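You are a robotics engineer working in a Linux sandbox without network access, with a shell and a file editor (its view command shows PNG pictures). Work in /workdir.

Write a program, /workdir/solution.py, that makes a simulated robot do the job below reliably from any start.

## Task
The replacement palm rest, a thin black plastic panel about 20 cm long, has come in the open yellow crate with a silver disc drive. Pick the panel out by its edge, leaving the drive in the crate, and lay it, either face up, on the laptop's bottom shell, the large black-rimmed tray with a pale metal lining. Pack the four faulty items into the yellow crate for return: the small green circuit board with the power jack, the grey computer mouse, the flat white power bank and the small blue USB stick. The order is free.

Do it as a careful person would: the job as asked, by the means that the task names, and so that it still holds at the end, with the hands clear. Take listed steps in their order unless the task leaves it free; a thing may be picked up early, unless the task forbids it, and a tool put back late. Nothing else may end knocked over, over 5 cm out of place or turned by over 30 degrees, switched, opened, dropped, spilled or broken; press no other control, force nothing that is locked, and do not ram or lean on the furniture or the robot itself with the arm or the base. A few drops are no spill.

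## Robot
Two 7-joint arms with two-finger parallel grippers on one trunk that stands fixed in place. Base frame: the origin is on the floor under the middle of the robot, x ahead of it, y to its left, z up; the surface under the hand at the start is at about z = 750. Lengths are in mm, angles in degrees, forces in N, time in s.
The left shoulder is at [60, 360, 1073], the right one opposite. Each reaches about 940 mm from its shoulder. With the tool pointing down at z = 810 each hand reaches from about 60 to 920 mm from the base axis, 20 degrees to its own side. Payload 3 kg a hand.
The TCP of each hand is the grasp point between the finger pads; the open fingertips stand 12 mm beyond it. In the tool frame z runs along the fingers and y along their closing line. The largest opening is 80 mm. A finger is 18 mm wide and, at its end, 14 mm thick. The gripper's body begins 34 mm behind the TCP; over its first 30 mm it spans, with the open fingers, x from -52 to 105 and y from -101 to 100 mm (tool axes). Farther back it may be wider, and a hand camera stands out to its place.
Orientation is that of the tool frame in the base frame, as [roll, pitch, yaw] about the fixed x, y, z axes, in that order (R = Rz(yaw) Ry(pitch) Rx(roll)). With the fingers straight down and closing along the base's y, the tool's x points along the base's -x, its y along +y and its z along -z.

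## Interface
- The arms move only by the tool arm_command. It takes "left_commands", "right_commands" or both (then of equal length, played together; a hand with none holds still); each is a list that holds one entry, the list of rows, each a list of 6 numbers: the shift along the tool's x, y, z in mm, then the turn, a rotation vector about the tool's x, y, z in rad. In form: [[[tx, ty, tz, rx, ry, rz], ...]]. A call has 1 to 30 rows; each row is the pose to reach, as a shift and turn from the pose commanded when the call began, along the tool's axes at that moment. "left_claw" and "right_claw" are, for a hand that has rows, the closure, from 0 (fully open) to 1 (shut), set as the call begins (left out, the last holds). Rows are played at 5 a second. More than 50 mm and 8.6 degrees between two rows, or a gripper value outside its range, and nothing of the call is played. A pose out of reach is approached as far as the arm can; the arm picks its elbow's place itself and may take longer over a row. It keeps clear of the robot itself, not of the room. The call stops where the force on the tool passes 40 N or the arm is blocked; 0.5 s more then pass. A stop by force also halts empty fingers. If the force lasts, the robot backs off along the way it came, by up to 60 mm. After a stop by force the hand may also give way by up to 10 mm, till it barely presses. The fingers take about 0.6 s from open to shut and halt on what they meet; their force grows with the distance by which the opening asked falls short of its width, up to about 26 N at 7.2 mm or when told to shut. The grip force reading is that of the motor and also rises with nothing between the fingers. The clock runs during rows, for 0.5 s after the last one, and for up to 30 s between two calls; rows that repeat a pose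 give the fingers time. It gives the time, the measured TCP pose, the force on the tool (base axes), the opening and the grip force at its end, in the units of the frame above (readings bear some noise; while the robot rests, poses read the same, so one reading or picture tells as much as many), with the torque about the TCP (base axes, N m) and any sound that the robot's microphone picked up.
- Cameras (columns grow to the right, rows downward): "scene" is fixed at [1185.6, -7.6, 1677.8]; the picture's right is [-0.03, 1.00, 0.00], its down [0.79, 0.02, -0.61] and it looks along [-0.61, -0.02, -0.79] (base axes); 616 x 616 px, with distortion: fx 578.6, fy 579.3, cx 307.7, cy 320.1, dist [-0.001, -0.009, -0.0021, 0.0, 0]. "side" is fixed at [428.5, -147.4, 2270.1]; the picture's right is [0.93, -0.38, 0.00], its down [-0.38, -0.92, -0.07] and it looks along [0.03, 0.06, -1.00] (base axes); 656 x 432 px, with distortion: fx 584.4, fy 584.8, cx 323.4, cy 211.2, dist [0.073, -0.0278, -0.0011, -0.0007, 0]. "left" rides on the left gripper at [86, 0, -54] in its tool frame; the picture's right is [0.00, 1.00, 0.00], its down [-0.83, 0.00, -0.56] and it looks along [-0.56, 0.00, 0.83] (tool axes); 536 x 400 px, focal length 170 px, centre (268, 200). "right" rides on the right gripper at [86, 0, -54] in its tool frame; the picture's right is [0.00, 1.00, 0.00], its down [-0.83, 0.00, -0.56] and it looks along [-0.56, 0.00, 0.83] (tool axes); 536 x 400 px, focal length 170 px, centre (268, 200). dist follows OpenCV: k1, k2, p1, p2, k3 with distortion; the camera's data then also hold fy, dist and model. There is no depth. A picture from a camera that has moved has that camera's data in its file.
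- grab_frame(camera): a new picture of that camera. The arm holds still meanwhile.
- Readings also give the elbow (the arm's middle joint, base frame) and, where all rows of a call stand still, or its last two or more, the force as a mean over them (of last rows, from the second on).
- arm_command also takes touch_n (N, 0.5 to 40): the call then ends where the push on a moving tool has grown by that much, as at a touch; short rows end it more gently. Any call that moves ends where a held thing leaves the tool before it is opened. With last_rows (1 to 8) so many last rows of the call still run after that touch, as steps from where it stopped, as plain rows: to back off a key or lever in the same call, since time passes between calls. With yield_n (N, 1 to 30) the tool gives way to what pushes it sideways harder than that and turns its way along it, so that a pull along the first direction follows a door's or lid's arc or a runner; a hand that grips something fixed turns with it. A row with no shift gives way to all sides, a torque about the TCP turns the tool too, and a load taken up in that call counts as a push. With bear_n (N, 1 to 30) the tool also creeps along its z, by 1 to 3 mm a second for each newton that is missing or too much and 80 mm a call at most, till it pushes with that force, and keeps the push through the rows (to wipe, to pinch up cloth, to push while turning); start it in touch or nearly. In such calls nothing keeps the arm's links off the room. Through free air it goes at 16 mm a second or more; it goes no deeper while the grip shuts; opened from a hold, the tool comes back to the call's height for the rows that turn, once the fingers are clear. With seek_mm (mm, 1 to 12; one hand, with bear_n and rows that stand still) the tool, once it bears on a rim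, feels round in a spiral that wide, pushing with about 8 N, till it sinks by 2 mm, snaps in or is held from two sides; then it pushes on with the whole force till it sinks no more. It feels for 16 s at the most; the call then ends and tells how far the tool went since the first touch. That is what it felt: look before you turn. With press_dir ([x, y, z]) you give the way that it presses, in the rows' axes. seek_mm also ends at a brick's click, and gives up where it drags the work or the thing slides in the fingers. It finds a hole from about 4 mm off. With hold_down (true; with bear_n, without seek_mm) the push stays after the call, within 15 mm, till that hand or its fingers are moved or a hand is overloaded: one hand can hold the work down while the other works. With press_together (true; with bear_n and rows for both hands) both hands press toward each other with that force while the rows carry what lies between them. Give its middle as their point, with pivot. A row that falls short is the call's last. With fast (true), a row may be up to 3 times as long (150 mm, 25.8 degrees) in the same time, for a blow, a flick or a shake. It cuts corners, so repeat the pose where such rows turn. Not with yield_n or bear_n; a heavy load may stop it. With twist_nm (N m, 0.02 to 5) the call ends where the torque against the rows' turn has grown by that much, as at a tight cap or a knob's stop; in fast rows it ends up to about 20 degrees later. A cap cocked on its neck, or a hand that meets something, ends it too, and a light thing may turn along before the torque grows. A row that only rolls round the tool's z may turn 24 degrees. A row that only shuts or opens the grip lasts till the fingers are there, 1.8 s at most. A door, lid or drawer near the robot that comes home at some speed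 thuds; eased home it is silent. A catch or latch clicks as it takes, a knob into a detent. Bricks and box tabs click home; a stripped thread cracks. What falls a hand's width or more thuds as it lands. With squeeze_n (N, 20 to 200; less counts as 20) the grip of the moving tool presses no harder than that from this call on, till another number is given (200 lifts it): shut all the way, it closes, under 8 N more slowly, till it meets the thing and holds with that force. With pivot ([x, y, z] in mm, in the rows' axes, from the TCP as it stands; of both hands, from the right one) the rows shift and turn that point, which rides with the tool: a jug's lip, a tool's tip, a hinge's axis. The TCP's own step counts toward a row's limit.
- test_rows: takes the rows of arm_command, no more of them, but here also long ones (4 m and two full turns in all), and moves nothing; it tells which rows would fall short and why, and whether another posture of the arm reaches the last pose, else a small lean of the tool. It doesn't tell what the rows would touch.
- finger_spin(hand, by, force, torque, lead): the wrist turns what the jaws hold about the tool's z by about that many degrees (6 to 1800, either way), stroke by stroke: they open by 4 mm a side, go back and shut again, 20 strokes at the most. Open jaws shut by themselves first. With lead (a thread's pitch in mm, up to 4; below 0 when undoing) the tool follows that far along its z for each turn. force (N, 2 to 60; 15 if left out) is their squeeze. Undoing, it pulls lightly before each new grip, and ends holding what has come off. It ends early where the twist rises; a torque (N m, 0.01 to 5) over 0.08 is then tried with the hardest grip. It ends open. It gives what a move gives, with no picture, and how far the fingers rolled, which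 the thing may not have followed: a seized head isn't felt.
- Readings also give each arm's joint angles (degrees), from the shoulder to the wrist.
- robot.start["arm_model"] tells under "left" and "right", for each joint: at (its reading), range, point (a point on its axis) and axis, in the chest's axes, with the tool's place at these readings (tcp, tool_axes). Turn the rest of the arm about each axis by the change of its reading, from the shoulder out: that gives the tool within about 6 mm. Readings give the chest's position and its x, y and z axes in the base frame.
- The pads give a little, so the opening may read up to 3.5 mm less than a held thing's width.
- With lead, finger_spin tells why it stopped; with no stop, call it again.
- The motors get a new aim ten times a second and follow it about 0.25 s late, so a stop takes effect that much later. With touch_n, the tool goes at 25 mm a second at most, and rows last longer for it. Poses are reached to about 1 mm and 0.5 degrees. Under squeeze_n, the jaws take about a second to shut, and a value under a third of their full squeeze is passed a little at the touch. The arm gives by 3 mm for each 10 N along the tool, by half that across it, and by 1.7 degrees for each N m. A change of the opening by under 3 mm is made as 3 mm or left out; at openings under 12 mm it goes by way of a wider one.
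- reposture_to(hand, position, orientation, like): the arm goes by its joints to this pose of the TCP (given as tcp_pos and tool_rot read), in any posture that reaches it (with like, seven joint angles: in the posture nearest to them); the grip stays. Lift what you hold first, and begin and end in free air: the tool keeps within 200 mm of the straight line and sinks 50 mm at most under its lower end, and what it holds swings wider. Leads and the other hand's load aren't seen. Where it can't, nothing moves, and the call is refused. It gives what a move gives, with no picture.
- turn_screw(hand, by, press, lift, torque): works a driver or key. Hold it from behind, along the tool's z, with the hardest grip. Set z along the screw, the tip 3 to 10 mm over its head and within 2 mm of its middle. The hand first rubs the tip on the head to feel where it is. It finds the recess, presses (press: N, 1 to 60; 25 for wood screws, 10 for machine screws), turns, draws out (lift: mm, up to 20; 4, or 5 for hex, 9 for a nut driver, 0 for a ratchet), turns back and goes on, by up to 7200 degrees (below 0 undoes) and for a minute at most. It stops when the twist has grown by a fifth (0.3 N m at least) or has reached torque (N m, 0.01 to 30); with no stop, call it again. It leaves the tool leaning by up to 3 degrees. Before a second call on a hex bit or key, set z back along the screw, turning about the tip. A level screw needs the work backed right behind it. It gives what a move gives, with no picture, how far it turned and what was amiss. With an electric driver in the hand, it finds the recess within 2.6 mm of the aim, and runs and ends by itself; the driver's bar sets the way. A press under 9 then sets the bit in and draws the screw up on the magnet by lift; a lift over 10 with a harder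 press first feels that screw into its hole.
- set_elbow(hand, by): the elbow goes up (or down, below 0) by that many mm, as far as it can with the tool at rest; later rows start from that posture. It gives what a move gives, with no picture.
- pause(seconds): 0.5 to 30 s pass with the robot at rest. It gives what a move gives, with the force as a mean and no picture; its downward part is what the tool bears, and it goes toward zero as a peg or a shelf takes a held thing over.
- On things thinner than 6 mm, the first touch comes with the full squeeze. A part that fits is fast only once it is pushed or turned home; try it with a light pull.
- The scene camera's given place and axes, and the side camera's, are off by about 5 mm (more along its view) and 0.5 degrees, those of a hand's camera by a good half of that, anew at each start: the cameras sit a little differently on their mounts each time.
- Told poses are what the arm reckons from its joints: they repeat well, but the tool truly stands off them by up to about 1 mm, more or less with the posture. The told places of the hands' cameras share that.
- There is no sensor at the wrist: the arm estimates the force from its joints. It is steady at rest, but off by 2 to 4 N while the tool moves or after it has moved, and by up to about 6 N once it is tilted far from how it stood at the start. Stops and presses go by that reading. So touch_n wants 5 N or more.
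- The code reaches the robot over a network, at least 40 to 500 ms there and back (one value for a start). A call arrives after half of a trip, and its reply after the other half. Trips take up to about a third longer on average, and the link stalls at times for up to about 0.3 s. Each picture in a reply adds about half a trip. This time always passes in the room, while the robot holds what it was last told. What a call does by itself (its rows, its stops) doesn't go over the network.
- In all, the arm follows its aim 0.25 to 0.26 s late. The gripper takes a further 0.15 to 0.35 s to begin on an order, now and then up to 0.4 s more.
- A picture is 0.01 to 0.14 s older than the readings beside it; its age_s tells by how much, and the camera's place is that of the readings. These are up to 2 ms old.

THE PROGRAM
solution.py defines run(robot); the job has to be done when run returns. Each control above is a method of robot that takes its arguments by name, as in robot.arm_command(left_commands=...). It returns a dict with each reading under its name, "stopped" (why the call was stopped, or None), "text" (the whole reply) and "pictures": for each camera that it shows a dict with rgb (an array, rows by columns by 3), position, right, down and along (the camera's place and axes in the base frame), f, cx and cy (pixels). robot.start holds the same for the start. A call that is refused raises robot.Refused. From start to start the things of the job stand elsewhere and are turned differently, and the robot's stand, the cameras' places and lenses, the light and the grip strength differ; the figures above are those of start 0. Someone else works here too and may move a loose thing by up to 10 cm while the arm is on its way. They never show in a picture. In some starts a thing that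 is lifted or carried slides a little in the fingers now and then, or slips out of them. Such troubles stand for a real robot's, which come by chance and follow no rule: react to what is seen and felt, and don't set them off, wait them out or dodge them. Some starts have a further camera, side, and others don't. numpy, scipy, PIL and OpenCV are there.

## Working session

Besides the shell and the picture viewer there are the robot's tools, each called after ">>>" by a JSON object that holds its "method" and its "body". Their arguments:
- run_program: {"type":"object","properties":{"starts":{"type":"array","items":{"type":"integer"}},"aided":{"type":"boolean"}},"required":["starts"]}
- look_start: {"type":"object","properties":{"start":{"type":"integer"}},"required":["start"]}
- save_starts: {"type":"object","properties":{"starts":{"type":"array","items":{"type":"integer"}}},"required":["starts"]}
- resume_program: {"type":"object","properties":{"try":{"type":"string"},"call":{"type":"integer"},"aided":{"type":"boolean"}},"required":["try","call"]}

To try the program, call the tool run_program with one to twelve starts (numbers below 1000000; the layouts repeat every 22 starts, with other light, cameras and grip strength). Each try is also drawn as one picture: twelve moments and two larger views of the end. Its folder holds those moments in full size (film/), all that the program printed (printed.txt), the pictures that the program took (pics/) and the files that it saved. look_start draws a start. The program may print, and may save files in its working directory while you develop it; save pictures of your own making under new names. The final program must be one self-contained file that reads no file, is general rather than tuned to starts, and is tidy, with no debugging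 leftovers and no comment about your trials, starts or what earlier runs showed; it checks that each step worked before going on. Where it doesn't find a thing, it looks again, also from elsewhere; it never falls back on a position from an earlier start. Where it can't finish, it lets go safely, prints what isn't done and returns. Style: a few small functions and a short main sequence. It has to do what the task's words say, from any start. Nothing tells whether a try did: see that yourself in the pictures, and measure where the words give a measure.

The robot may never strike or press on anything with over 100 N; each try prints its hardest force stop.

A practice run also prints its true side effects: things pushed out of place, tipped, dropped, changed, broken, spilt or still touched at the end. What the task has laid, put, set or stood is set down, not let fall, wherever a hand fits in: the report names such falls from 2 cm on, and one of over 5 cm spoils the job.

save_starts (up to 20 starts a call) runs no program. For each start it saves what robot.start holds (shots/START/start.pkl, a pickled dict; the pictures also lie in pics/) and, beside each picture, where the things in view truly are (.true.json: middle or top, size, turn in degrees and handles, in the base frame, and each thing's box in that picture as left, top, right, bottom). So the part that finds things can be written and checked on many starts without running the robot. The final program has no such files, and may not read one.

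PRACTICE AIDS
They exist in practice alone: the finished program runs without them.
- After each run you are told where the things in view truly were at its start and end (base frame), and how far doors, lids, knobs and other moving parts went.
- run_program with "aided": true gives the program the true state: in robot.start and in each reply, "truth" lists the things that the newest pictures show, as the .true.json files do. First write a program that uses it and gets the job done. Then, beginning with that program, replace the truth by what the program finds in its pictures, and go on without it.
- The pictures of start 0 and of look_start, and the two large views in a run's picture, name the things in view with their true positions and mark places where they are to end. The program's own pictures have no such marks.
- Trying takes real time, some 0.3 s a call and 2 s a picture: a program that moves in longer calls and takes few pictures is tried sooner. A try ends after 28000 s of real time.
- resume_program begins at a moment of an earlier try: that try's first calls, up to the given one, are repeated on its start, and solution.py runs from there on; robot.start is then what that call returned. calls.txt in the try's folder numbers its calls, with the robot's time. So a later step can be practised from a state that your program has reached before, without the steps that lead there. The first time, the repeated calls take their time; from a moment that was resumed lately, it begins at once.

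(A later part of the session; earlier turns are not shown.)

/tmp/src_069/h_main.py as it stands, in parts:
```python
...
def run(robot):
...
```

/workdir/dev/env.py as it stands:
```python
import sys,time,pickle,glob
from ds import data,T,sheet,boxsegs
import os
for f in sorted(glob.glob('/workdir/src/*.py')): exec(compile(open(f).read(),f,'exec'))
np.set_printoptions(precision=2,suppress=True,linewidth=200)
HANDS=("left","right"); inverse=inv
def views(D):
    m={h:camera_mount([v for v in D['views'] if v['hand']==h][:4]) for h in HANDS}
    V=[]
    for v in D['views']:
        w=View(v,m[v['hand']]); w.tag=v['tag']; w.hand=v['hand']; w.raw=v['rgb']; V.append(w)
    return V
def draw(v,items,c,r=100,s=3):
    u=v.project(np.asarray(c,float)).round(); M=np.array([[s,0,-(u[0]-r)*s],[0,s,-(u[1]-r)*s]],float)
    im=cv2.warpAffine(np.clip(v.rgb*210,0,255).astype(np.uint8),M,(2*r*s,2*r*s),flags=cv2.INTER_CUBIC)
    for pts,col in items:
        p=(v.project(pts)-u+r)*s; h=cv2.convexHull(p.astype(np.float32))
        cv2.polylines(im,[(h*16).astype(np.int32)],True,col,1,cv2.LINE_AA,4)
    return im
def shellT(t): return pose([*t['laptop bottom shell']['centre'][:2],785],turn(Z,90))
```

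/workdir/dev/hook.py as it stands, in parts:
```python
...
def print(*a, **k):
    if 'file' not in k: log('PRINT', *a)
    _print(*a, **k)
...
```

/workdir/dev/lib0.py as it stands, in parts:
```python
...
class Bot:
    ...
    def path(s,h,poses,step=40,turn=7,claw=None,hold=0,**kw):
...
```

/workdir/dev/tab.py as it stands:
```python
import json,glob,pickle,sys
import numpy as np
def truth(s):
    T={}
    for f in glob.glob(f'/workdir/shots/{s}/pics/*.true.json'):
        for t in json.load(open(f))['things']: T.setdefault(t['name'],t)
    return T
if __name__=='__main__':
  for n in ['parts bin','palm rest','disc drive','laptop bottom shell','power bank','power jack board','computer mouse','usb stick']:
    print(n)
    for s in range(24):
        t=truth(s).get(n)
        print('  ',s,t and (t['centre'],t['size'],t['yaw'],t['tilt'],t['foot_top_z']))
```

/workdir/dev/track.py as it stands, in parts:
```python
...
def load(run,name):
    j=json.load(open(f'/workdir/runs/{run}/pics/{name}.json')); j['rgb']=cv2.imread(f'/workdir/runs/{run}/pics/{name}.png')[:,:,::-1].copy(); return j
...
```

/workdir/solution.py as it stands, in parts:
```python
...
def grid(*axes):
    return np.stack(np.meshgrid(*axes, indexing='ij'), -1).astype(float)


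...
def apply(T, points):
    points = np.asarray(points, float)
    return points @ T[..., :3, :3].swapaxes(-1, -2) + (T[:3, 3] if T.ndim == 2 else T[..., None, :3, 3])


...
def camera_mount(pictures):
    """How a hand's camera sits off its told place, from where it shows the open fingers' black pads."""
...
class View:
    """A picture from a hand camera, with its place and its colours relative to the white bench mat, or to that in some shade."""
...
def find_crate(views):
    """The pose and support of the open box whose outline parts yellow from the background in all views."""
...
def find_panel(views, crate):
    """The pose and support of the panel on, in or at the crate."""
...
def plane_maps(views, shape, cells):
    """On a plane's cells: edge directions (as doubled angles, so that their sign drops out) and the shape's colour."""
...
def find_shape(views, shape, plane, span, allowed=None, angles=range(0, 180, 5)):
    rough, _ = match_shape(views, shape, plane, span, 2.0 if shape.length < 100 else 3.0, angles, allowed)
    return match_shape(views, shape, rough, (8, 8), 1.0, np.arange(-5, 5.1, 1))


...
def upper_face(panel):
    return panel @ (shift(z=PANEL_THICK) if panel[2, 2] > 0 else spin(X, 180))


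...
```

View /workdir/v/m279.png

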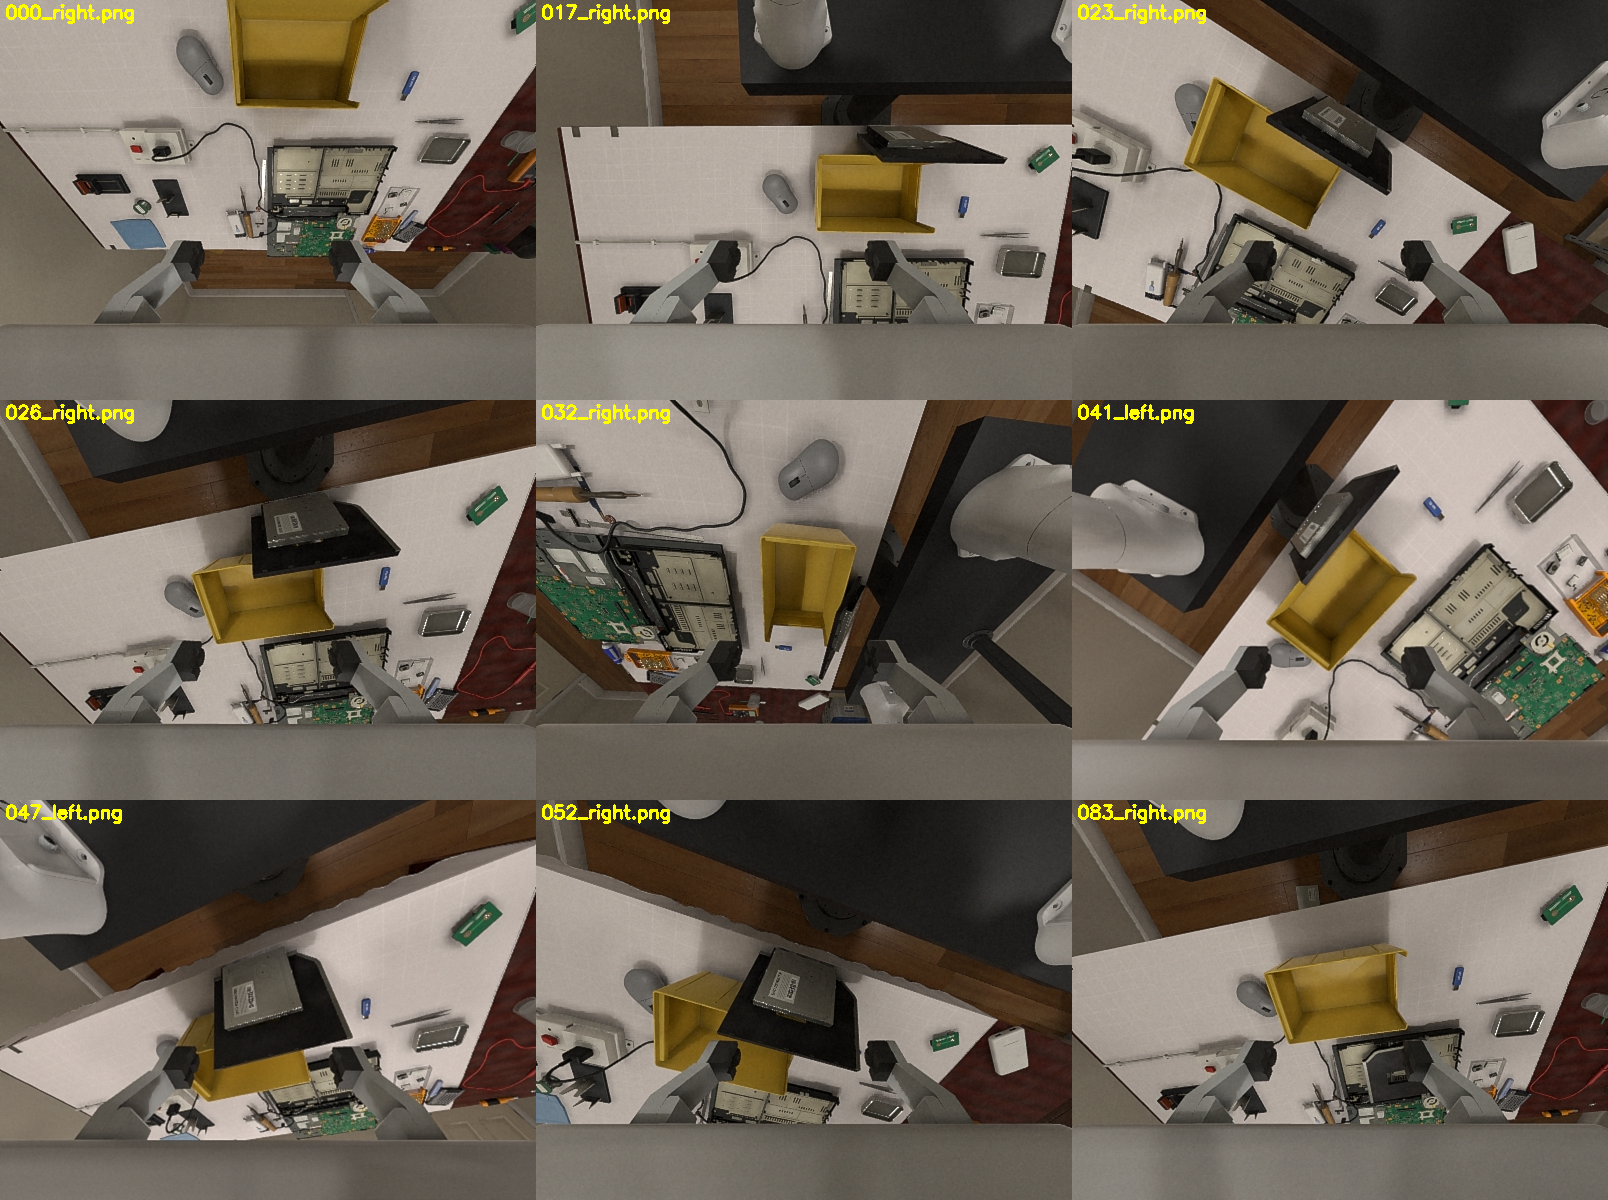

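```bash
cd /workdir; cat src/d_flat.py; ls dev; cat runs/076_start279/pics/047_left.json | head -40
```

```text
# ---------------------------------------------------------------- finding flat things

@dataclass(frozen=True)
class Shape:
    """A thing as seen from above: a rounded rectangle (x along its length) at some level, and its colour."""
    name: str
    length: float
    width: float
    height: float
    radius: float
    level: float
    sure: float
    colour: object
    plug: float = 0

    def solid(self, place):
        reach = self.length / 2 + self.plug
        return block([-reach, -self.width / 2, 0], [reach, self.width / 2, self.height], place)


STICK = Shape('USB stick', 46, 18, 9, 3, 8, 0.47, lambda v: (abs(v.hue - 222) < 20) & (v.sat > 0.18), plug=12)
BOARD = Shape('circuit board', 60, 40, 15, 2, 11, 0.35, lambda v: (abs(v.hue - 145) < 35) & (v.sat > 0.18))
BANK = Shape('power bank', 140, 68, 16, 9, 12, 0.7, lambda v: (v.sat < 0.07) * np.clip(v.light * 4 - 2.2, 0, 1))
MOUSE = Shape('mouse', 110, 60, 38, 28, 16, 0.33, lambda v: (abs(v.hue - 205) < 40) & (abs(v.sat - 0.08) < 0.06) & (abs(v.light - 0.66) < 0.24))
SHELL = Shape('shell', 335, 235, 35, 4, 33, 0.4, lambda v: (v.sat < 0.25) & (v.light < 0.9) & (v.dark | (abs(v.hue - 65) < 30) & (v.sat > 0.05)))
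DRIVE = Shape('drive', 128, 126, 13, 1, 13, 0.3, lambda v: ~v.dark & ~v.yellow)
PALM_REST = Shape('panel', 202, 177, 9, 6, 9, 0.4, lambda v: v.black)
ITEMS = (STICK, BOARD, BANK, MOUSE)
ON_ITS_SIDE = {STICK: replace(STICK, width=9, height=18, level=14), MOUSE: replace(MOUSE, width=34, height=62, radius=16, level=30)}


def plane_maps(views, shape, cells):
    """On a plane's cells: edge directions (as doubled angles, so that their sign drops out) and the shape's colour."""
    sums, weight, size = 0, 1e-3, norm(cells[1, 0] - cells[0, 0])
    for view in views:
        rgb = cv2.GaussianBlur(view.sample(np.sqrt(view.rgb), cells), None, max(1.5 / size, 0.6))
        down, across = np.gradient(rgb, size, axis=(0, 1))
        doubled = np.dstack([(down ** 2 - across ** 2).sum(2), 2 * (down * across).sum(2)])
        power = (down ** 2 + across ** 2).sum(2)
        clear = cv2.erode(view.sample(view.clear, cells), np.ones((5, 5)))
        rays = cells - view.eye
        trust = clear * (abs(unit(rays) @ unit(np.cross(cells[1, 0] - cells[0, 0], cells[0, 1] - cells[0, 0]))) * 400 / norm(rays, axis=2)) ** 3
        faint = 0.002 if shape is BANK else 0.012
        sums = sums + trust[..., None] * np.dstack([doubled / (power + faint ** 2)[..., None], view.sample(shape.colour(view), cells)])
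        weight = weight + trust
    return np.float32(sums / weight[..., None])


def templates(shape, angle, size):
    """The shape, turned by angle, on cells of the given size: its outline's doubled normals, and its area."""
    half = int(np.hypot(shape.length, shape.width) / 2 / size) + 3
    local = size * grid(*[np.arange(-half, half + 1)] * 2) @ turn(Z, angle)[:2, :2]
    beyond = abs(local) - [shape.length / 2 - shape.radius, shape.width / 2 - shape.radius]
    distance = norm(beyond.clip(0), axis=2) + beyond.max(2).clip(None, 0) - shape.radius
    down, across = np.gradient(distance, size)
    line, area = np.exp(-0.5 * (distance / max(0.6 * size, 1.2)) ** 2), distance < -2
    return np.float32(np.dstack([down ** 2 - across ** 2, 2 * down * across]) * (line / line.sum())[..., None]), np.float32(area / area.sum())


def match_shape(views, shape, plane, span, size, angles, allowed=None):
    """The best place for the shape within span of a plane's origin; gives its pose on the plane and a score up to 1."""
    margin = int(np.hypot(shape.length, shape.width) / 2 / size) + 3
    axes = [size * np.arange(-int(half / size) - margin, int(half / size) + margin + 1) for half in span]
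    cells = grid(*axes, [0])[:, :, 0]
    maps = plane_maps(views, shape, apply(plane, cells + shape.level * Z))
    cells, best = cells[margin:-margin, margin:-margin], (None, -1)
    mask = 1 if allowed is None else allowed(apply(plane, cells))
    for angle in angles:
        line, area = templates(shape, angle, size)
        edge = cv2.matchTemplate(np.ascontiguousarray(maps[..., :2]), line, cv2.TM_CCORR)
        score = mask * edge.clip(0) * cv2.matchTemplate(np.ascontiguousarray(maps[..., 2]), area, cv2.TM_CCORR).clip(0, 0.8) / 0.8
        if score.max() > best[1]:
            best = plane @ pose(cells[np.unravel_index(score.argmax(), score.shape)], turn(Z, angle)), score.max()
    return best


def find_shape(views, shape, plane, span, allowed=None, angles=range(0, 180, 5)):
    rough, _ = match_shape(views, shape, plane, span, 2.0 if shape.length < 100 else 3.0, angles, allowed)
    return match_shape(views, shape, rough, (8, 8), 1.0, np.arange(-5, 5.1, 1))


def find_lying(views, shape, plane, span, allowed=None):
    """The likeliest place of a thing that lies flat or on its side; with the score and the shape that it has there."""
    lies = [shape, ON_ITS_SIDE[shape]] if shape in ON_ITS_SIDE else [shape]
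    find = find_flat_panel if shape is PALM_REST else find_shape
    return max(((*find(views, lie, plane, span, allowed), lie) for lie in lies), key=lambda found: found[1])


def find_flat_panel(views, shape, plane, span, allowed):
    """The best place near a plane's origin, on the bench or on the shell, for a black frame with a window; and its score."""
    best, around = (None, -1), 3 * grid(*[np.arange(-50, 51)] * 2)
    cells = grid(*[np.arange(-half - 150, half + 151, 3) for half in span], [0])[:, :, 0]
    for floor in (plane, shift(z=29) @ plane):
        black = np.ascontiguousarray(plane_maps(views, shape, apply(floor, cells + shape.level * Z))[..., 2])
        places = cells[50:-50, 50:-50]
        for angle in range(0, 180, 3):
            local = abs(around @ turn(Z, angle)[:2, :2])
            window, hole, plate, edge, margin = (np.all(local < half, 2) for half in ([21, 28], [27, 35], [96, 83], [102, 89], [114, 101]))
            within, frame, outside = (cv2.matchTemplate(black, np.float32(part / part.sum()), cv2.TM_CCORR) for part in (window, plate & ~hole, margin & ~edge))
            score = allowed(apply(floor, places)) * frame ** 3 * (1 - 0.5 * within) * (1 - 0.5 * outside)
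            if score.max() > best[1]:
                best = floor @ pose(places[np.unravel_index(score.argmax(), score.shape)], turn(Z, angle)), score.max()
    return best
d.py
ds.py
e1.py
e2.py
ends.py
env.py
expA.py
expB.py
fits.pkl
hook.py
lg
lib0.py
mkrep.py
mont.py
mounts.pkl
n_shift.py
off.py
off2.py
pn
rv.py
slides.py
slips.py
slips2.py
t1.py
t10.py
t11.py
t12.py
t13.py
t14.py
t15.py
t16.py
t17.py
t18.py
t19.py
t2.py
t20.py
t21.py
t22.py
t23.py
t24.py
t25.py
t26.py
t27.py
t28.py
t3.py
t30.py
t31.py
t32.py
t4.py
t40.py
t41.py
t42.py
t43.py
t44.py
t45.py
t46.py
t5.py
t50.py
t51.py
t52.py
t53.py
t54.py
t6.py
t6.txt
t60.py
t61.py
t7.py
t8.py
t9.py
tab.py
track.py
vis.py
x_after.py
x_drive.py
x_drop.py
x_hold.py
x_jam.py
x_jam2.py
x_jam3.py
x_jam4.py
x_noop.py
x_ramp.py
x_relay.py
x_rep.py
x_rows.py
x_slow.py
x_stand.py
x_step.py
x_take.py
{"position": [182.9, -45.6, 1072.0], "right": [0.36, 0.9329, 0.0014], "down": [0.7905, -0.3059, 0.5307], "along": [0.4955, -0.1899, -0.8476], "f": 170.0, "cx": 268.0, "cy": 200.0, "age_s": 0.04}
```

```bash
cd /workdir; cat src/b_view.py src/c_find.py
```

```text
# ---------------------------------------------------------------- pictures

def edge_of(profile):
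    """Where a row of brightness values falls most steeply, to a fraction of a pixel."""
    fall = -np.diff(ndimage.gaussian_filter1d(profile, 0.7))
    i = np.argmax(fall[1:-1]) + 1
    return i + 0.5 + 0.5 * (fall[i - 1] - fall[i + 1]) / min(fall[i - 1] - 2 * fall[i] + fall[i + 1], -1e-6)


def camera_mount(pictures):
    """How a hand's camera sits off its told place, from where it shows the open fingers' black pads."""
    grey = np.max([picture['rgb'] for picture in pictures], 0).mean(2)
    inner, top = [], []
    for half in (grey[:, 267::-1], grey[:, 268:]):
        column = 45 + int(edge_of(half[255:266, 45:85].mean(0)))
        top.append(228 + edge_of(half[228:266, column + 8:column + 18].mean(1)))
        inner.append(45.5 + edge_of(half[round(top[-1]) + 11:round(top[-1]) + 17, 45:85].mean(0)))
    forward = 106 * (1 - 64.2 / np.mean(inner))
    mount = np.array([(inner[0] - inner[1]) * (106 - forward) / 340,
                      28.5 - (np.mean(top) - 199.5) * (97 - forward) / 170, forward, 0, 0, (top[0] - top[1]) / 3])
    return mount if np.all(abs(mount) < [10, 10, 18, 1, 1, 1.2]) else np.zeros(6)


class View:
    """A picture from a hand camera, with its place and its colours relative to the white bench mat, or to that in some shade."""

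    def __init__(self, picture, mount, shade=1):
        self.focal, self.centre = picture['f'], np.array([picture['cx'], picture['cy']]) - 0.5
        axes = np.column_stack([picture[k] for k in ('right', 'down', 'along')])
        self.pose = pose(picture['position'], axes) @ nudge(mount)
        self.eye = self.pose[:3, 3]
        rgb = np.asarray(picture['rgb'], np.float32)
        self.clear = np.ones(rgb.shape[:2], np.float32)
        self.clear[314:] = self.clear[238:, 140:212] = self.clear[238:, 324:396] = 0
        self.clear[270:, 70:212] = self.clear[270:, 324:466] = 0
        flat = (grid(*map(np.arange, rgb.shape[:2]))[..., ::-1] - self.centre) / self.focal
        self.rays = np.dstack([flat, np.ones(rgb.shape[:2])]) @ self.pose[:3, :3].T
        self.ground = self.eye + self.rays * (TABLE - self.eye[2]) / np.minimum(self.rays[..., 2:], -1e-3)
        on_bench = (abs(self.ground[..., 0] - 650) < 450) & (abs(self.ground[..., 1]) < 600) & (self.clear > 0)
        pale = rgb[on_bench & (rgb.min(2) > 0.7 * rgb.max(2))]
        low, high = np.percentile(pale.sum(1), [60, 92])
        self.rgb = rgb / np.float32(shade * pale[(pale.sum(1) >= low) & (pale.sum(1) <= high)].mean(0))
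        self.hue, self.sat, self.light = cv2.split(cv2.cvtColor(cv2.GaussianBlur(self.rgb, None, 0.6), cv2.COLOR_RGB2HSV))
        self.yellow = (abs(self.hue - 45) < 9) & (self.sat > 0.4) & (self.light > 0.15)
        self.dark = (self.light < 0.42) & (self.sat * self.light < 0.08)
        self.black = (self.light < 0.7) & (self.sat * self.light < 0.08) & (ndimage.gaussian_filter(self.rgb @ [0, 1, -1], 1) < 0.015)
        self.grey = (self.light < 0.85) & (self.sat < 0.35) | self.dark
        rimmed = ndimage.binary_fill_holes(cv2.morphologyEx(self.dark.astype(np.uint8), cv2.MORPH_CLOSE, np.ones((13, 13))))
        self.framed = rimmed & (self.sat < 0.2) | self.dark

    def project(self, points):
        local = (points - self.eye) @ self.pose[:3, :3]
        return self.centre + self.focal * local[..., :2] / np.maximum(local[..., 2:], 1e-3)

    def sample(self, image, points):
        pixels = np.clip(self.project(points), -9, 9999).astype(np.float32)
        rows = pixels.reshape(len(pixels), -1, 2)
        values = cv2.remap(np.asarray(image, np.float32), rows, None, cv2.INTER_LINEAR)
        return values.reshape(pixels.shape[:-1] + image.shape[2:])


# ---------------------------------------------------------------- finding the crate and the panel

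# Crate axes: x across, y toward the back wall, origin under its middle on the bench.
CRATE_X, CRATE_Y, CRATE_RIM, CRATE_FRONT, CRATE_FLOOR = 75.0, 117.5, 125.0, 66.0, 4.0
CRATE_CORNERS = np.vstack([grid([-71.5, 71.5], [-115, 115], [0]).reshape(-1, 3),
                           grid([-73.5, 73.5], [-116.3, 116.3], [CRATE_RIM]).reshape(-1, 3)])
CRATE_INSIDE = 70.5
CRATE_SHADE = np.array([0.86, 0.84, 0.8])
CRATE_WALLS = [([CRATE_INSIDE, -CRATE_Y, 0], [CRATE_X, CRATE_Y, CRATE_RIM]), ([-CRATE_INSIDE, -CRATE_Y, 0], [-CRATE_X, CRATE_Y, CRATE_RIM]),
               ([-CRATE_X, 109, 0], [CRATE_X, CRATE_Y, CRATE_RIM]), ([-CRATE_X, -CRATE_Y, 0], [CRATE_X, -113, CRATE_FRONT + 8])]
# Panel axes: origin in the middle of the plain face; the other face has lips along -x and +y.
PANEL_X, PANEL_Y, PANEL_THICK, PANEL_LIP = 88.5, 101.3, 9.0, 13.0
PANEL_OUTLINE = np.array([[PANEL_X, -PANEL_Y], [PANEL_X, PANEL_Y], [-46, PANEL_Y], [-PANEL_X, 70], [-PANEL_X, -PANEL_Y]])
PANEL_CORNERS = np.vstack([np.c_[PANEL_OUTLINE, [0] * 5], np.c_[PANEL_OUTLINE, [PANEL_THICK] + [PANEL_LIP] * 4]])
PANEL = [block([-PANEL_X, -PANEL_Y, 0], [PANEL_X, 70, PANEL_THICK]), block([-46, 70, 0], [PANEL_X, PANEL_Y, PANEL_THICK]),
         block([-67, 70, 0], [-46, 86, PANEL_THICK])]
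PANEL_LIP_EDGES = np.array([[[85, 94.5, 12], [-45, 94.5, 12]], [[-77.5, 30, 12], [-77.5, -100, 12]]])
PANEL_WINDOW = np.array([[37, -35, 5], [37, 13, 5], [-27, 13, 5], [-27, -35, 5]])[[[0, 1], [1, 2], [2, 3], [3, 0]]]


def border(start, end, outward, count, width=0):
    """Points along an edge, each with the way out of the body and the width of a strip of other colour inside it."""
    return np.c_[np.linspace(start, end, count), np.tile([*unit(np.array(outward, float)), width], (count, 1))]


def crate_depth(crate, view):
    """For each pixel, the depth at which its ray first meets a wall of the crate."""
    start, rays = apply(inv(crate), view.eye), view.rays @ crate[:3, :3]
    depth = np.full(rays.shape[:2], 1e4)
    for axis, place, top in ((0, -CRATE_X, CRATE_RIM), (0, CRATE_X, CRATE_RIM), (1, CRATE_Y, CRATE_RIM), (1, -CRATE_Y, CRATE_FRONT)):
        far = (place - start[axis]) / (rays[..., axis] + 1e-9)
        hit = start + far[..., None] * rays
        meets = (far > 0) & (abs(hit[..., 1 - axis]) < (CRATE_Y, CRATE_X)[axis]) & (abs(hit[..., 2] - top / 2) < top / 2)
        depth = np.where(meets, np.minimum(far, depth), depth)
    return depth


def border_scores(views, layers, borders, places, turns, reach):
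    """For many poses, how well a body's colour lies just inside its borders and the background just outside."""
    axes = turns.as_matrix().transpose(0, 2, 1)
    inner, outer = (places[:, None] + (borders[:, :3] + borders[:, 3:6] * step) @ axes for step in (-reach - borders[:, 6:], reach))
    scores = 0
    for view, layer in zip(views, layers):
        body, _, gap, depth = view.sample(layer, inner).transpose(2, 0, 1)
        seen = (inner - view.eye) @ view.pose[:3, 2] < depth
        scores = scores + (seen * (body * view.sample(layer[..., 1], outer) - gap)).mean(1) / len(views)
    lowest = (places[:, 2:] + axes[..., 2] @ borders[:, :3].T).min(1)
    return scores - 0.01 * np.maximum(TABLE - 2 - lowest, 0)


def likely_poses(views, layers, borders, poses, spread, tribes=6, start=1.0):
    """Breed the best of many guessed poses, in several tribes; gives each tribe's best, the very best first."""
    random, layers = np.random.default_rng(0), [np.float32(layer) for layer in layers]
    places, turns = poses[:, :3, 3], Rotation.from_matrix(poses[:, :3, :3])
    for scale in np.geomspace(start, 0.12, int(12 * start)):
        scores = border_scores(views, layers, borders, places, turns, 2 + 22 * scale).reshape(tribes, -1)
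        best = np.argsort(-scores)[:, :int(5 + 20 * scale)] + np.arange(tribes)[:, None] * scores.shape[1]
        found = [pose(places[i], turns[i].as_matrix()) for i in best[np.argsort(-scores.max(1)), 0]]
        parents = best[:, np.arange(250) % best.shape[1]].ravel()
        steps = random.normal(size=(tribes, 250, 6)) * spread * scale
        steps[:, :best.shape[1]] = 0
        steps = steps.reshape(-1, 6)
        places, turns = places[parents] + steps[:, :3], Rotation.from_rotvec(steps[:, 3:], degrees=True) * turns[parents]
    return found


def silhouette(view, corners):
    """The edges that bound a convex body in a view, as pairs of corners."""
    hull = cv2.convexHull(view.project(corners).astype(np.float32), returnPoints=False)[:, 0]
    return np.c_[hull, np.roll(hull, -1)]


def edge_steps(view, image, ends, reach):
    """Along straight edges: points, their normals in the picture, and how far off and how strongly the image changes."""
    share = (np.arange(14)[:, None] + 0.5) / 14
    points = (ends[:, :1] * (1 - share) + ends[:, 1:] * share).reshape(-1, 3)
    side = np.repeat(view.project(ends[:, 1]) - view.project(ends[:, 0]), 14, 0)
    normals = unit(side @ [[0, -1], [1, 0]] + 1e-9)
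    steps = np.arange(-reach - 1, reach + 1.1, 0.25)
    probes = (view.project(points)[:, None] + steps[:, None] * normals[:, None]).astype(np.float32)
    values = cv2.remap(image, probes, None, cv2.INTER_LINEAR)
    change = norm(values[:, 8:, 1:] - values[:, :-8, 1:], axis=2)
    peak = np.maximum(change - 0.7 * change.max(1, keepdims=True), 0) + 1e-9
    strength = np.clip(change.max(1) / 0.2 - 0.3, 0, 1) * (values[..., 0].min(1) > 0.9)
    return points, normals, peak @ steps[4:-4] / peak.sum(1), strength * np.minimum(norm(side, axis=1) / 70, 1)


def fit_edges(views, images, depths, edges, T, free):
    """Move a body until its edges lie on those in the images; gives the pose and how much edge then fits per view."""
    moves = np.eye(6)[free]
    for reach in (4, 3, 2, 2, 1.5, 1.5):
        slopes, gaps, weights, nudged = [], [], [], [T @ nudge(move) @ inv(T) for move in moves]
        for view, image, depth in zip(views, images, depths):
            points, normals, gap, strength = edge_steps(view, image, apply(T, edges(view, T)), reach)
            shifts = view.project(np.array([apply(N, points) for N in nudged])) - view.project(points)
            slopes.append((shifts * normals).sum(2).T)
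            gaps.append(gap)
            weights.append(strength * ((points - view.eye) @ view.pose[:3, 2] < view.sample(depth, points)))
        slope, gap, weight = map(np.concatenate, (slopes, gaps, weights))
        weight = weight / (1 + (gap / reach) ** 2) ** 2
        T = T @ nudge(np.linalg.solve(slope.T * weight @ slope + 0.05 * np.eye(len(free)), slope.T * weight @ gap) @ moves)
    return T, weight.sum() / len(views)


def crate_edges(view, T):
    ends = CRATE_CORNERS[silhouette(view, apply(T, CRATE_CORNERS))]
    in_front = np.all(ends[..., 1] < 0, 1)
    ends[in_front & np.all(ends[..., 2] > 0, 1)] *= [0.8, 1, CRATE_FRONT / CRATE_RIM]
    return ends[~in_front | np.any(ends[..., 2] > 0, 1)]


def panel_edges(window, view, T):
    ends = np.vstack([PANEL_CORNERS[silhouette(view, apply(T, PANEL_CORNERS))], *window[:, None]])
    facing = unit(apply(inv(T), view.eye))[2] > 0.4
    return np.vstack([ends, PANEL_LIP_EDGES]) if facing else ends


def fit_crate(views, guess):
    images = [np.dstack([view.clear, 1.5 * np.clip((view.rgb[..., 1] - view.rgb[..., 2]) / view.light.clip(0.1), 0, 0.6)]) for view in views]
    depths = [1e4 * cv2.erode(np.float32(~view.framed), np.ones((5, 5))) for view in views]
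    return fit_edges(views, images, depths, crate_edges, guess, [0, 1, 5])


def find_crate(views):
    """The pose and support of the open box whose outline parts yellow from the background in all views."""
    borders = [border([-50, 116, 125], [50, 116, 125], Y + Z, 6), border([-50, 115, 0], [50, 115, 0], Y - Z, 4),
               border([-50, -115, 66], [50, -115, 66], Z - Y, 6)]
    for s in (-1, 1):
        borders += [border([73 * s, -95, 125], [73 * s, 95, 125], s * X + Z, 9), border([72 * s, -95, 0], [72 * s, 95, 0], s * X - Z, 5),
                    border([72 * s, 115, 25], [72 * s, 115, 100], s * X + Y, 3), border([72 * s, -115, 20], [72 * s, -115, 55], s * X - Y, 2)]
    layers = [np.dstack([view.yellow, ~(view.yellow | view.dark), 0.3 * ~(view.yellow | view.framed), 1e4 * view.clear]) * view.clear[..., None] for view in views]
    random = np.random.default_rng(0)
    poses = pose(random.uniform([200, -400, TABLE], [750, 400, TABLE], (9000, 3)), turn(Z, random.uniform(0, 360, 9000)))
    guesses = likely_poses(views, layers, np.vstack(borders), poses, [14, 14, 0, 0, 0, 10])
    return max((fit_crate(views, guess @ spin(Z, half)) for guess in guesses[:3] for half in (0, 180)), key=lambda fit: fit[1])


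def gap_to_crate(crate, panels):
    return abs(clearance(panels, PANEL, [block(low, high, crate) for low, high in CRATE_WALLS]))


def tilted_poses(random, yaw, tilt):
    """Poses of the panel over the origin, at those angles, with any face up and any edge on the ground."""
    quarter, flip = random.integers([4, 2], size=(len(yaw), 2)).T
    height = np.where(quarter % 2, PANEL_X, PANEL_Y) * np.sin(np.radians(tilt)) + 4
    return shift(z=height) @ spin(Z, yaw) @ spin(X, tilt) @ spin(Z, 90 * quarter) @ spin(X, 180 * flip)


def resting_poses(crate, count=60000):
    """Random poses of the panel: lying on the crate's rim, or standing on an edge and leaning on a wall."""
    random = np.random.default_rng(0)
    flat = random.random(count) < 0.05
    yaw = np.where(flat, random.uniform(0, 360, count), 90 * random.integers(4, size=count) + random.normal(0, 12, count))
    places = shift(random.uniform(-140, 140, count), random.uniform(-160, 160, count), flat * (CRATE_RIM - 2))
    poses = crate @ places @ tilted_poses(random, yaw, ~flat * random.uniform(35, 90, count))
    return poses[np.sort(np.argsort(gap_to_crate(crate, poses))[:count // 4])]


def fit_panel(views, layers, poses, window, merit):
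    """From many guesses, the pose and support of the thin plate whose outline parts black from the background in all views."""
    borders = np.vstack([border([88, -82, 5], [88, 82, 5], X, 9), border([-70, -101, 5], [70, -101, 5], -Y, 8),
                         border([-40, 101, 5], [70, 101, 5], Y, 7, 7), border([-88, -82, 5], [-88, 60, 5], -X, 8, 10),
                         border([-75, 80, 5], [-58, 92, 5], Y - X, 2, 8), *(border(A, B, np.cross(Z, B - A), 6)[1:-1] for A, B in window)])
    images, depths = [np.dstack([view.clear, np.sqrt(view.rgb)]) for view in views], [np.float32(layer[..., 3]) for layer in layers]
    edges = functools.partial(panel_edges, window)
    guesses = likely_poses(views, layers, borders, poses, [8, 8, 6, 5, 5, 7])
    fits = [fit_edges(views, images, depths, edges, guess, range(6)) for guess in guesses]
    for _ in range(2):
        best = max(fits, key=merit)[0]
        twins = np.array([best @ pose(5 * Z) @ spin(Z, yaw) @ spin(X, flip) @ pose(-5 * Z) for yaw in (0, 90, 180, 270) for flip in (0, 180)])
        bred = likely_poses(views, layers, borders, twins, [6, 6, 6, 3, 3, 3], 8, 0.5)
        fits += [fit_edges(views, images, depths, edges, guess, range(6)) for guess in [*twins, *bred, *best @ shift([-8, 8, 0, 0], [0, 0, -8, 8])]]
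    return max(fits, key=merit)


def find_panel(views, crate):
    """The pose and support of the panel on, in or at the crate."""
    def merit(fit):
        lowest = apply(fit[0], PANEL_CORNERS)[:, 2].min() - TABLE
        return fit[1] - 0.7 * np.clip(min(abs(lowest - 2), abs(lowest - CRATE_RIM)) - 5, 0, 15) - np.clip(gap_to_crate(crate, fit[0][None])[0] - 8, 0, 15)

    layers = [np.dstack([0.4 * view.framed + 0.6 * view.dark, ~view.framed, 0.5 * ~(view.framed | view.grey), crate_depth(crate, view)])
              * view.clear[..., None] for view in views]
    panel, support = fit_panel(views, layers, resting_poses(crate), PANEL_WINDOW[:0], merit)
    middle = apply(panel, 4.5 * Z)
    if abs(panel[2, 2]) > 0.996 and abs(middle[2] - TABLE - CRATE_RIM - 4.5) < 7:
        level = Rotation.align_vectors([np.sign(panel[2, 2]) * Z], [panel[:3, 2]])[0].as_matrix() @ panel[:3, :3]
        panel = pose([*middle[:2], TABLE + CRATE_RIM + 4.5], level) @ pose(-4.5 * Z)
    return panel, support


def find_fallen_panel(views, crate, spot, count=24000):
    """The pose and support of the panel that lies or stands near a spot; an outline counts as far as the face within it is black."""
    def merit(fit):
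        face = apply(fit[0], grid([-60, 60], [-75, -25, 25, 60], [5]).reshape(-1, 3))
        black, pale = np.sum([view.sample(layer[..., :2], face) for view, layer in zip(views, layers)], (0, 1))
        return fit[1] * black / max(black + pale, 1)

    random, masks = np.random.default_rng(0), [view.black | view.dark for view in views]
    layers = [np.dstack([mask, ~mask, 0.5 * ~mask, crate_depth(crate, view)]) * view.clear[..., None] for view, mask in zip(views, masks)]
    places = pose(random.uniform([-150, -150, TABLE], [150, 150, TABLE + 45], (count, 3)) + [*spot, 0])
    poses = places @ tilted_poses(random, random.uniform(0, 360, count), random.uniform(0, 90, count))
    fit = fit_panel(views, layers, poses, PANEL_WINDOW, merit)
    return fit[0], merit(fit)
```

```bash
cd /workdir; cat dev/rv.py | head -40; cat dev/off2.py | head -30; cat > dev/t70.py <<'E'
import sys,glob,json,cv2,numpy as np,importlib.util
spec=importlib.util.spec_from_file_location('S',sys.argv[1] if sys.argv[1].endswith('.py') else '/workdir/solution.py'); S=importlib.util.module_from_spec(spec); sys.modules['S']=S; spec.loader.exec_module(S)
from multiprocessing import Pool
def pic(f):
    d=json.load(open(f[:-4]+'.json')); d['rgb']=cv2.imread(f)[...,::-1].copy(); return d
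def go(run):
    fs=sorted(f for f in glob.glob(run+'/pics/*.png') if 'left' in f or 'right' in f)
    L=[f for f in fs if 'left' in f]; R=[f for f in fs if 'right' in f]
    m={'left':S.camera_mount([pic(f) for f in L[:4]]),'right':S.camera_mount([pic(f) for f in R[:4]])}
    rest=[f for f in fs if f not in L[:4]+R[:4]]
    V=lambda f:S.View(pic(f),m['left' if 'left' in f else 'right'])
    views=[V(f) for f in rest[:6]]
    crate,cs=S.find_crate(views)
    panel,sup=S.find_panel(views,crate)
    if abs(panel[2,2])<0.99:
        views+=[V(f) for f in rest[6:8]]
        panel,sup=S.find_panel(views,crate)
    place,score=S.find_shape(views,S.DRIVE,S.upper_face(panel),(50,50),angles=range(0,90,3))
    face=S.upper_face(panel)
    cells=S.apply(face,S.grid(np.arange(-100,101,1.),np.arange(-100,101,1.),[13])[:,:,0])
    maps=S.plane_maps(views,S.DRIVE,cells)
    col=S.plane_maps(views,S.DRIVE,S.apply(place,S.grid(np.arange(-60,61,2.),np.arange(-60,61,2.),[13])[:,:,0]))[...,2].mean()
    return run,(round(cs,1),round(sup,1),round(float(score),2),round(float(col),2),np.round(panel[:3,3]),round(panel[2,2],2),np.round(place[:3,3]))
if __name__=='__main__':
    with Pool(6) as p:
        for r in p.imap(go,[a for a in sys.argv[1:] if not a.endswith('.py')]): print(*r,flush=True)
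E
nproc; OMP_NUM_THREADS=1 python3 dev/t70.py runs/076_start* runs/069_start257 runs/046_start235 runs/040_start213
```

```text
from env import *
import json,re
def rview(run,name,mount=None,shade=1):
    j=json.load(open(f'/workdir/runs/{run}/pics/{name}.json')); j['rgb']=cv2.imread(f'/workdir/runs/{run}/pics/{name}.png')[:,:,::-1].copy()
    if mount is None:
        L=[l for l in open(f'/workdir/runs/{run}/log.txt') if 'camera_mount' in l]
        mount=np.array(re.findall(r'-?\d+\.\d*',L[int('right' in name)].split('camera_mount')[1]),float)
    v=View(j,mount,shade); v.raw=j['rgb']; v.name=run+'/'+name; return v
from env import *
from tab import truth
F=pickle.load(open('/workdir/dev/fits.pkl','rb'))
NAMES={STICK:'usb stick',BOARD:'power jack board',BANK:'power bank',MOUSE:'computer mouse',SHELL:'laptop bottom shell'}
def tpose(sh,o): return shift(*o['centre'][:2],o['foot_top_z'][0] if sh is DRIVE else 750)@spin(Z,o['yaw']+(90. if sh in(BANK,MOUSE) else 0.))
class Fake:
    def __init__(s,start): s.start=start
def setup(s):
    t=truth(s); sc=Scene(*[F[k] for k in F if k%22==s%22][0])
    for sh,n in NAMES.items():
        if n in t: sc.places[sh]=tpose(sh,t[n])
    if 'disc drive' in t and t['disc drive']['tilt']<5:
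        if t['disc drive']['centre'][2]>800: sc.drive=tpose(DRIVE,t['disc drive'])
        else: sc.places[DRIVE]=tpose(DRIVE,t['disc drive'])
    r=Fake(pickle.load(open(f'/workdir/shots/{s}/start.pkl','rb'))); return t,sc,[Arm(r,h) for h in HANDS]
2
runs/076_start268 (np.float64(25.0), np.float64(63.0), 0.95, 0.99, array([359., -49., 875.]), np.float64(1.0), array([356., -57., 884.]))
runs/076_start269 (np.float64(19.7), np.float64(59.8), 0.95, 1.0, array([360., -51., 875.]), np.float64(1.0), array([357., -58., 884.]))
runs/076_start270 (np.float64(19.4), np.float64(62.5), 0.91, 1.0, array([410.,  -2., 875.]), np.float64(1.0), array([407., -10., 884.]))
runs/076_start271 (np.float64(16.5), np.float64(56.7), 0.93, 1.0, array([308., -49., 875.]), np.float64(1.0), array([305., -57., 884.]))
runs/076_start272 (np.float64(22.1), np.float64(63.7), 0.95, 1.0, array([359., -49., 875.]), np.float64(1.0), array([356., -57., 884.]))
runs/076_start273 (np.float64(22.3), np.float64(65.0), 0.95, 1.0, array([458., -51., 875.]), np.float64(1.0), array([455., -58., 884.]))
runs/076_start274 (np.float64(35.4), np.float64(30.5), 0.04, 0.25, array([475., -38., 838.]), np.float64(0.09), array([460., -34., 791.]))
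runs/076_start275 (np.float64(23.3), np.float64(44.8), 0.59, 0.94, array([311., -32., 839.]), np.float64(0.57), array([319., -65., 806.]))
runs/076_start276 (np.float64(28.7), np.float64(46.6), 0.77, 0.88, array([414., -20., 844.]), np.float64(0.46), array([415., -47., 810.]))
runs/076_start277 (np.float64(20.5), np.float64(65.3), 0.94, 1.0, array([360., -50., 875.]), np.float64(1.0), array([357., -58., 884.]))
runs/076_start278 (np.float64(22.5), np.float64(64.9), 0.95, 1.0, array([409.,  -2., 875.]), np.float64(1.0), array([406., -10., 884.]))
runs/076_start279 (np.float64(28.8), np.float64(29.8), 0.3, 0.4, array([330., -99., 830.]), np.float64(0.54), array([ 309., -110.,  815.]))
runs/069_start257 (np.float64(32.4), np.float64(30.4), 0.45, 0.59, array([332., -99., 831.]), np.float64(0.54), array([ 312., -109.,  818.]))
runs/046_start235 (np.float64(34.2), np.float64(30.5), 0.41, 0.54, array([332., -98., 831.]), np.float64(0.53), array([ 313., -108.,  817.]))
runs/040_start213 (np.float64(31.1), np.float64(27.1), 0.36, 0.49, array([ 331., -102.,  832.]), np.float64(0.54), array([ 311., -111.,  818.]))
```

```bash
cd /workdir; ls -d runs/*_start2[0-9][0-9] | tr '\n' ' '; cat > dev/t71.py <<'E'
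from t70 import *
import pickle,os
def go(run):
    fs=sorted(f for f in glob.glob(run+'/pics/*.png') if 'left' in f or 'right' in f)
    L=[f for f in fs if 'left' in f]; R=[f for f in fs if 'right' in f]
    m={'left':S.camera_mount([pic(f) for f in L[:4]]),'right':S.camera_mount([pic(f) for f in R[:4]])}
    rest=[f for f in fs if f not in L[:4]+R[:4]]
    V=lambda f:S.View(pic(f),m['left' if 'left' in f else 'right'])
    views=[V(f) for f in rest[:6]]
    crate,cs=S.find_crate(views)
    panel,sup=S.find_panel(views,crate)
    if abs(panel[2,2])<0.99:
        views+=[V(f) for f in rest[6:8]]
        panel,sup=S.find_panel(views,crate)
    pickle.dump((m,rest[:len(views)],crate,panel,sup),open('/tmp/t71_'+os.path.basename(run)+'.pkl','wb'))
    return run,int(run.split('start')[1])%22,round(float(sup),1)
if __name__=='__main__':
    runs=[r for r in sorted(glob.glob('runs/*_start2[0-9][0-9]')) if int(r.split('start')[1])%22 in (1,10,11,12,15,16,19)]
    with Pool(2) as p:
        for r in p.imap(go,runs): print(*r,flush=True)
E
OMP_NUM_THREADS=1 python3 dev/t71.py
```

```text
runs/037_start200 runs/037_start201 runs/037_start202 runs/037_start203 runs/037_start204 runs/037_start205 runs/037_start206 runs/037_start207 runs/037_start208 runs/037_start209 runs/037_start210 runs/037_start211 runs/040_start212 runs/040_start213 runs/040_start214 runs/040_start215 runs/040_start216 runs/040_start217 runs/040_start218 runs/040_start219 runs/040_start220 runs/040_start221 runs/041_start217 runs/045_start222 runs/045_start223 runs/045_start224 runs/045_start225 runs/045_start226 runs/045_start227 runs/045_start228 runs/045_start229 runs/045_start230 runs/045_start231 runs/045_start232 runs/045_start233 runs/046_start234 runs/046_start235 runs/046_start236 runs/046_start237 runs/046_start238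 runs/046_start239 runs/046_start240 runs/046_start241 runs/046_start242 runs/046_start243 runs/047_start237 runs/048_start237 runs/050_start237 runs/051_start244 runs/051_start245 runs/051_start246 runs/051_start247 runs/051_start248 runs/051_start249 runs/051_start250 runs/051_start251 runs/051_start252 runs/051_start253 runs/051_start254 runs/051_start255 runs/052_start251 runs/053_start251 runs/054_start251 runs/055_start251 runs/056_start251 runs/069_start256 runs/069_start257 runs/069_start258 runs/069_start259 runs/069_start260 runs/069_start261 runs/069_start262 runs/069_start263 runs/069_start264 runs/069_start265 runs/069_start266 runs/069_start267 runs/070_start256 runs/071_start256 runs/072_start256 runs/073_start256 runs/074_start256 runs/075_start256 runs/076_start268 runs/076_start269 runs/076_start270 runs/076_start271 runs/076_start272 runs/076_start273 runs/076_start274 runs/076_start275 runs/076_start276 runs/076_start277 runs/076_start278 runs/076_start279 Traceback (most recent call last):
  File "/workdir/dev/t71.py", line 1, in <module>
    from t70 import *
  File "/workdir/dev/t70.py", line 2, in <module>
    spec=importlib.util.spec_from_file_location('S',sys.argv[1] if sys.argv[1].endswith('.py') else '/workdir/solution.py'); S=importlib.util.module_from_spec(spec); sys.modules['S']=S; spec.loader.exec_module(S)
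                                                                   ~~~~~~~~^^^
IndexError: list index out of range
```

```bash
cd /workdir; sed -i "s/sys.argv\[1\] if sys.argv\[1\].endswith('.py') else //" dev/t70.py; OMP_NUM_THREADS=1 python3 dev/t71.py
```

```text
runs/037_start208 10 29.9
runs/037_start209 11 54.8
runs/037_start210 12 48.5
runs/040_start213 15 27.1
runs/040_start214 16 36.7
runs/040_start217 19 36.4
runs/040_start221 1 50.1
runs/041_start217 19 31.3
runs/045_start230 10 28.5
runs/045_start231 11 54.1
runs/045_start232 12 49.1
runs/046_start235 15 30.5
runs/046_start236 16 33.2
runs/046_start239 19 32.9
runs/046_start243 1 48.9
runs/051_start252 10 29.0
runs/051_start253 11 53.6
runs/051_start254 12 52.2
runs/069_start257 15 30.4
runs/069_start258 16 35.2
runs/069_start261 19 35.7
runs/069_start265 1 48.4
runs/076_start274 10 30.5
runs/076_start275 11 44.8
runs/076_start276 12 46.6
runs/076_start279 15 29.8
```

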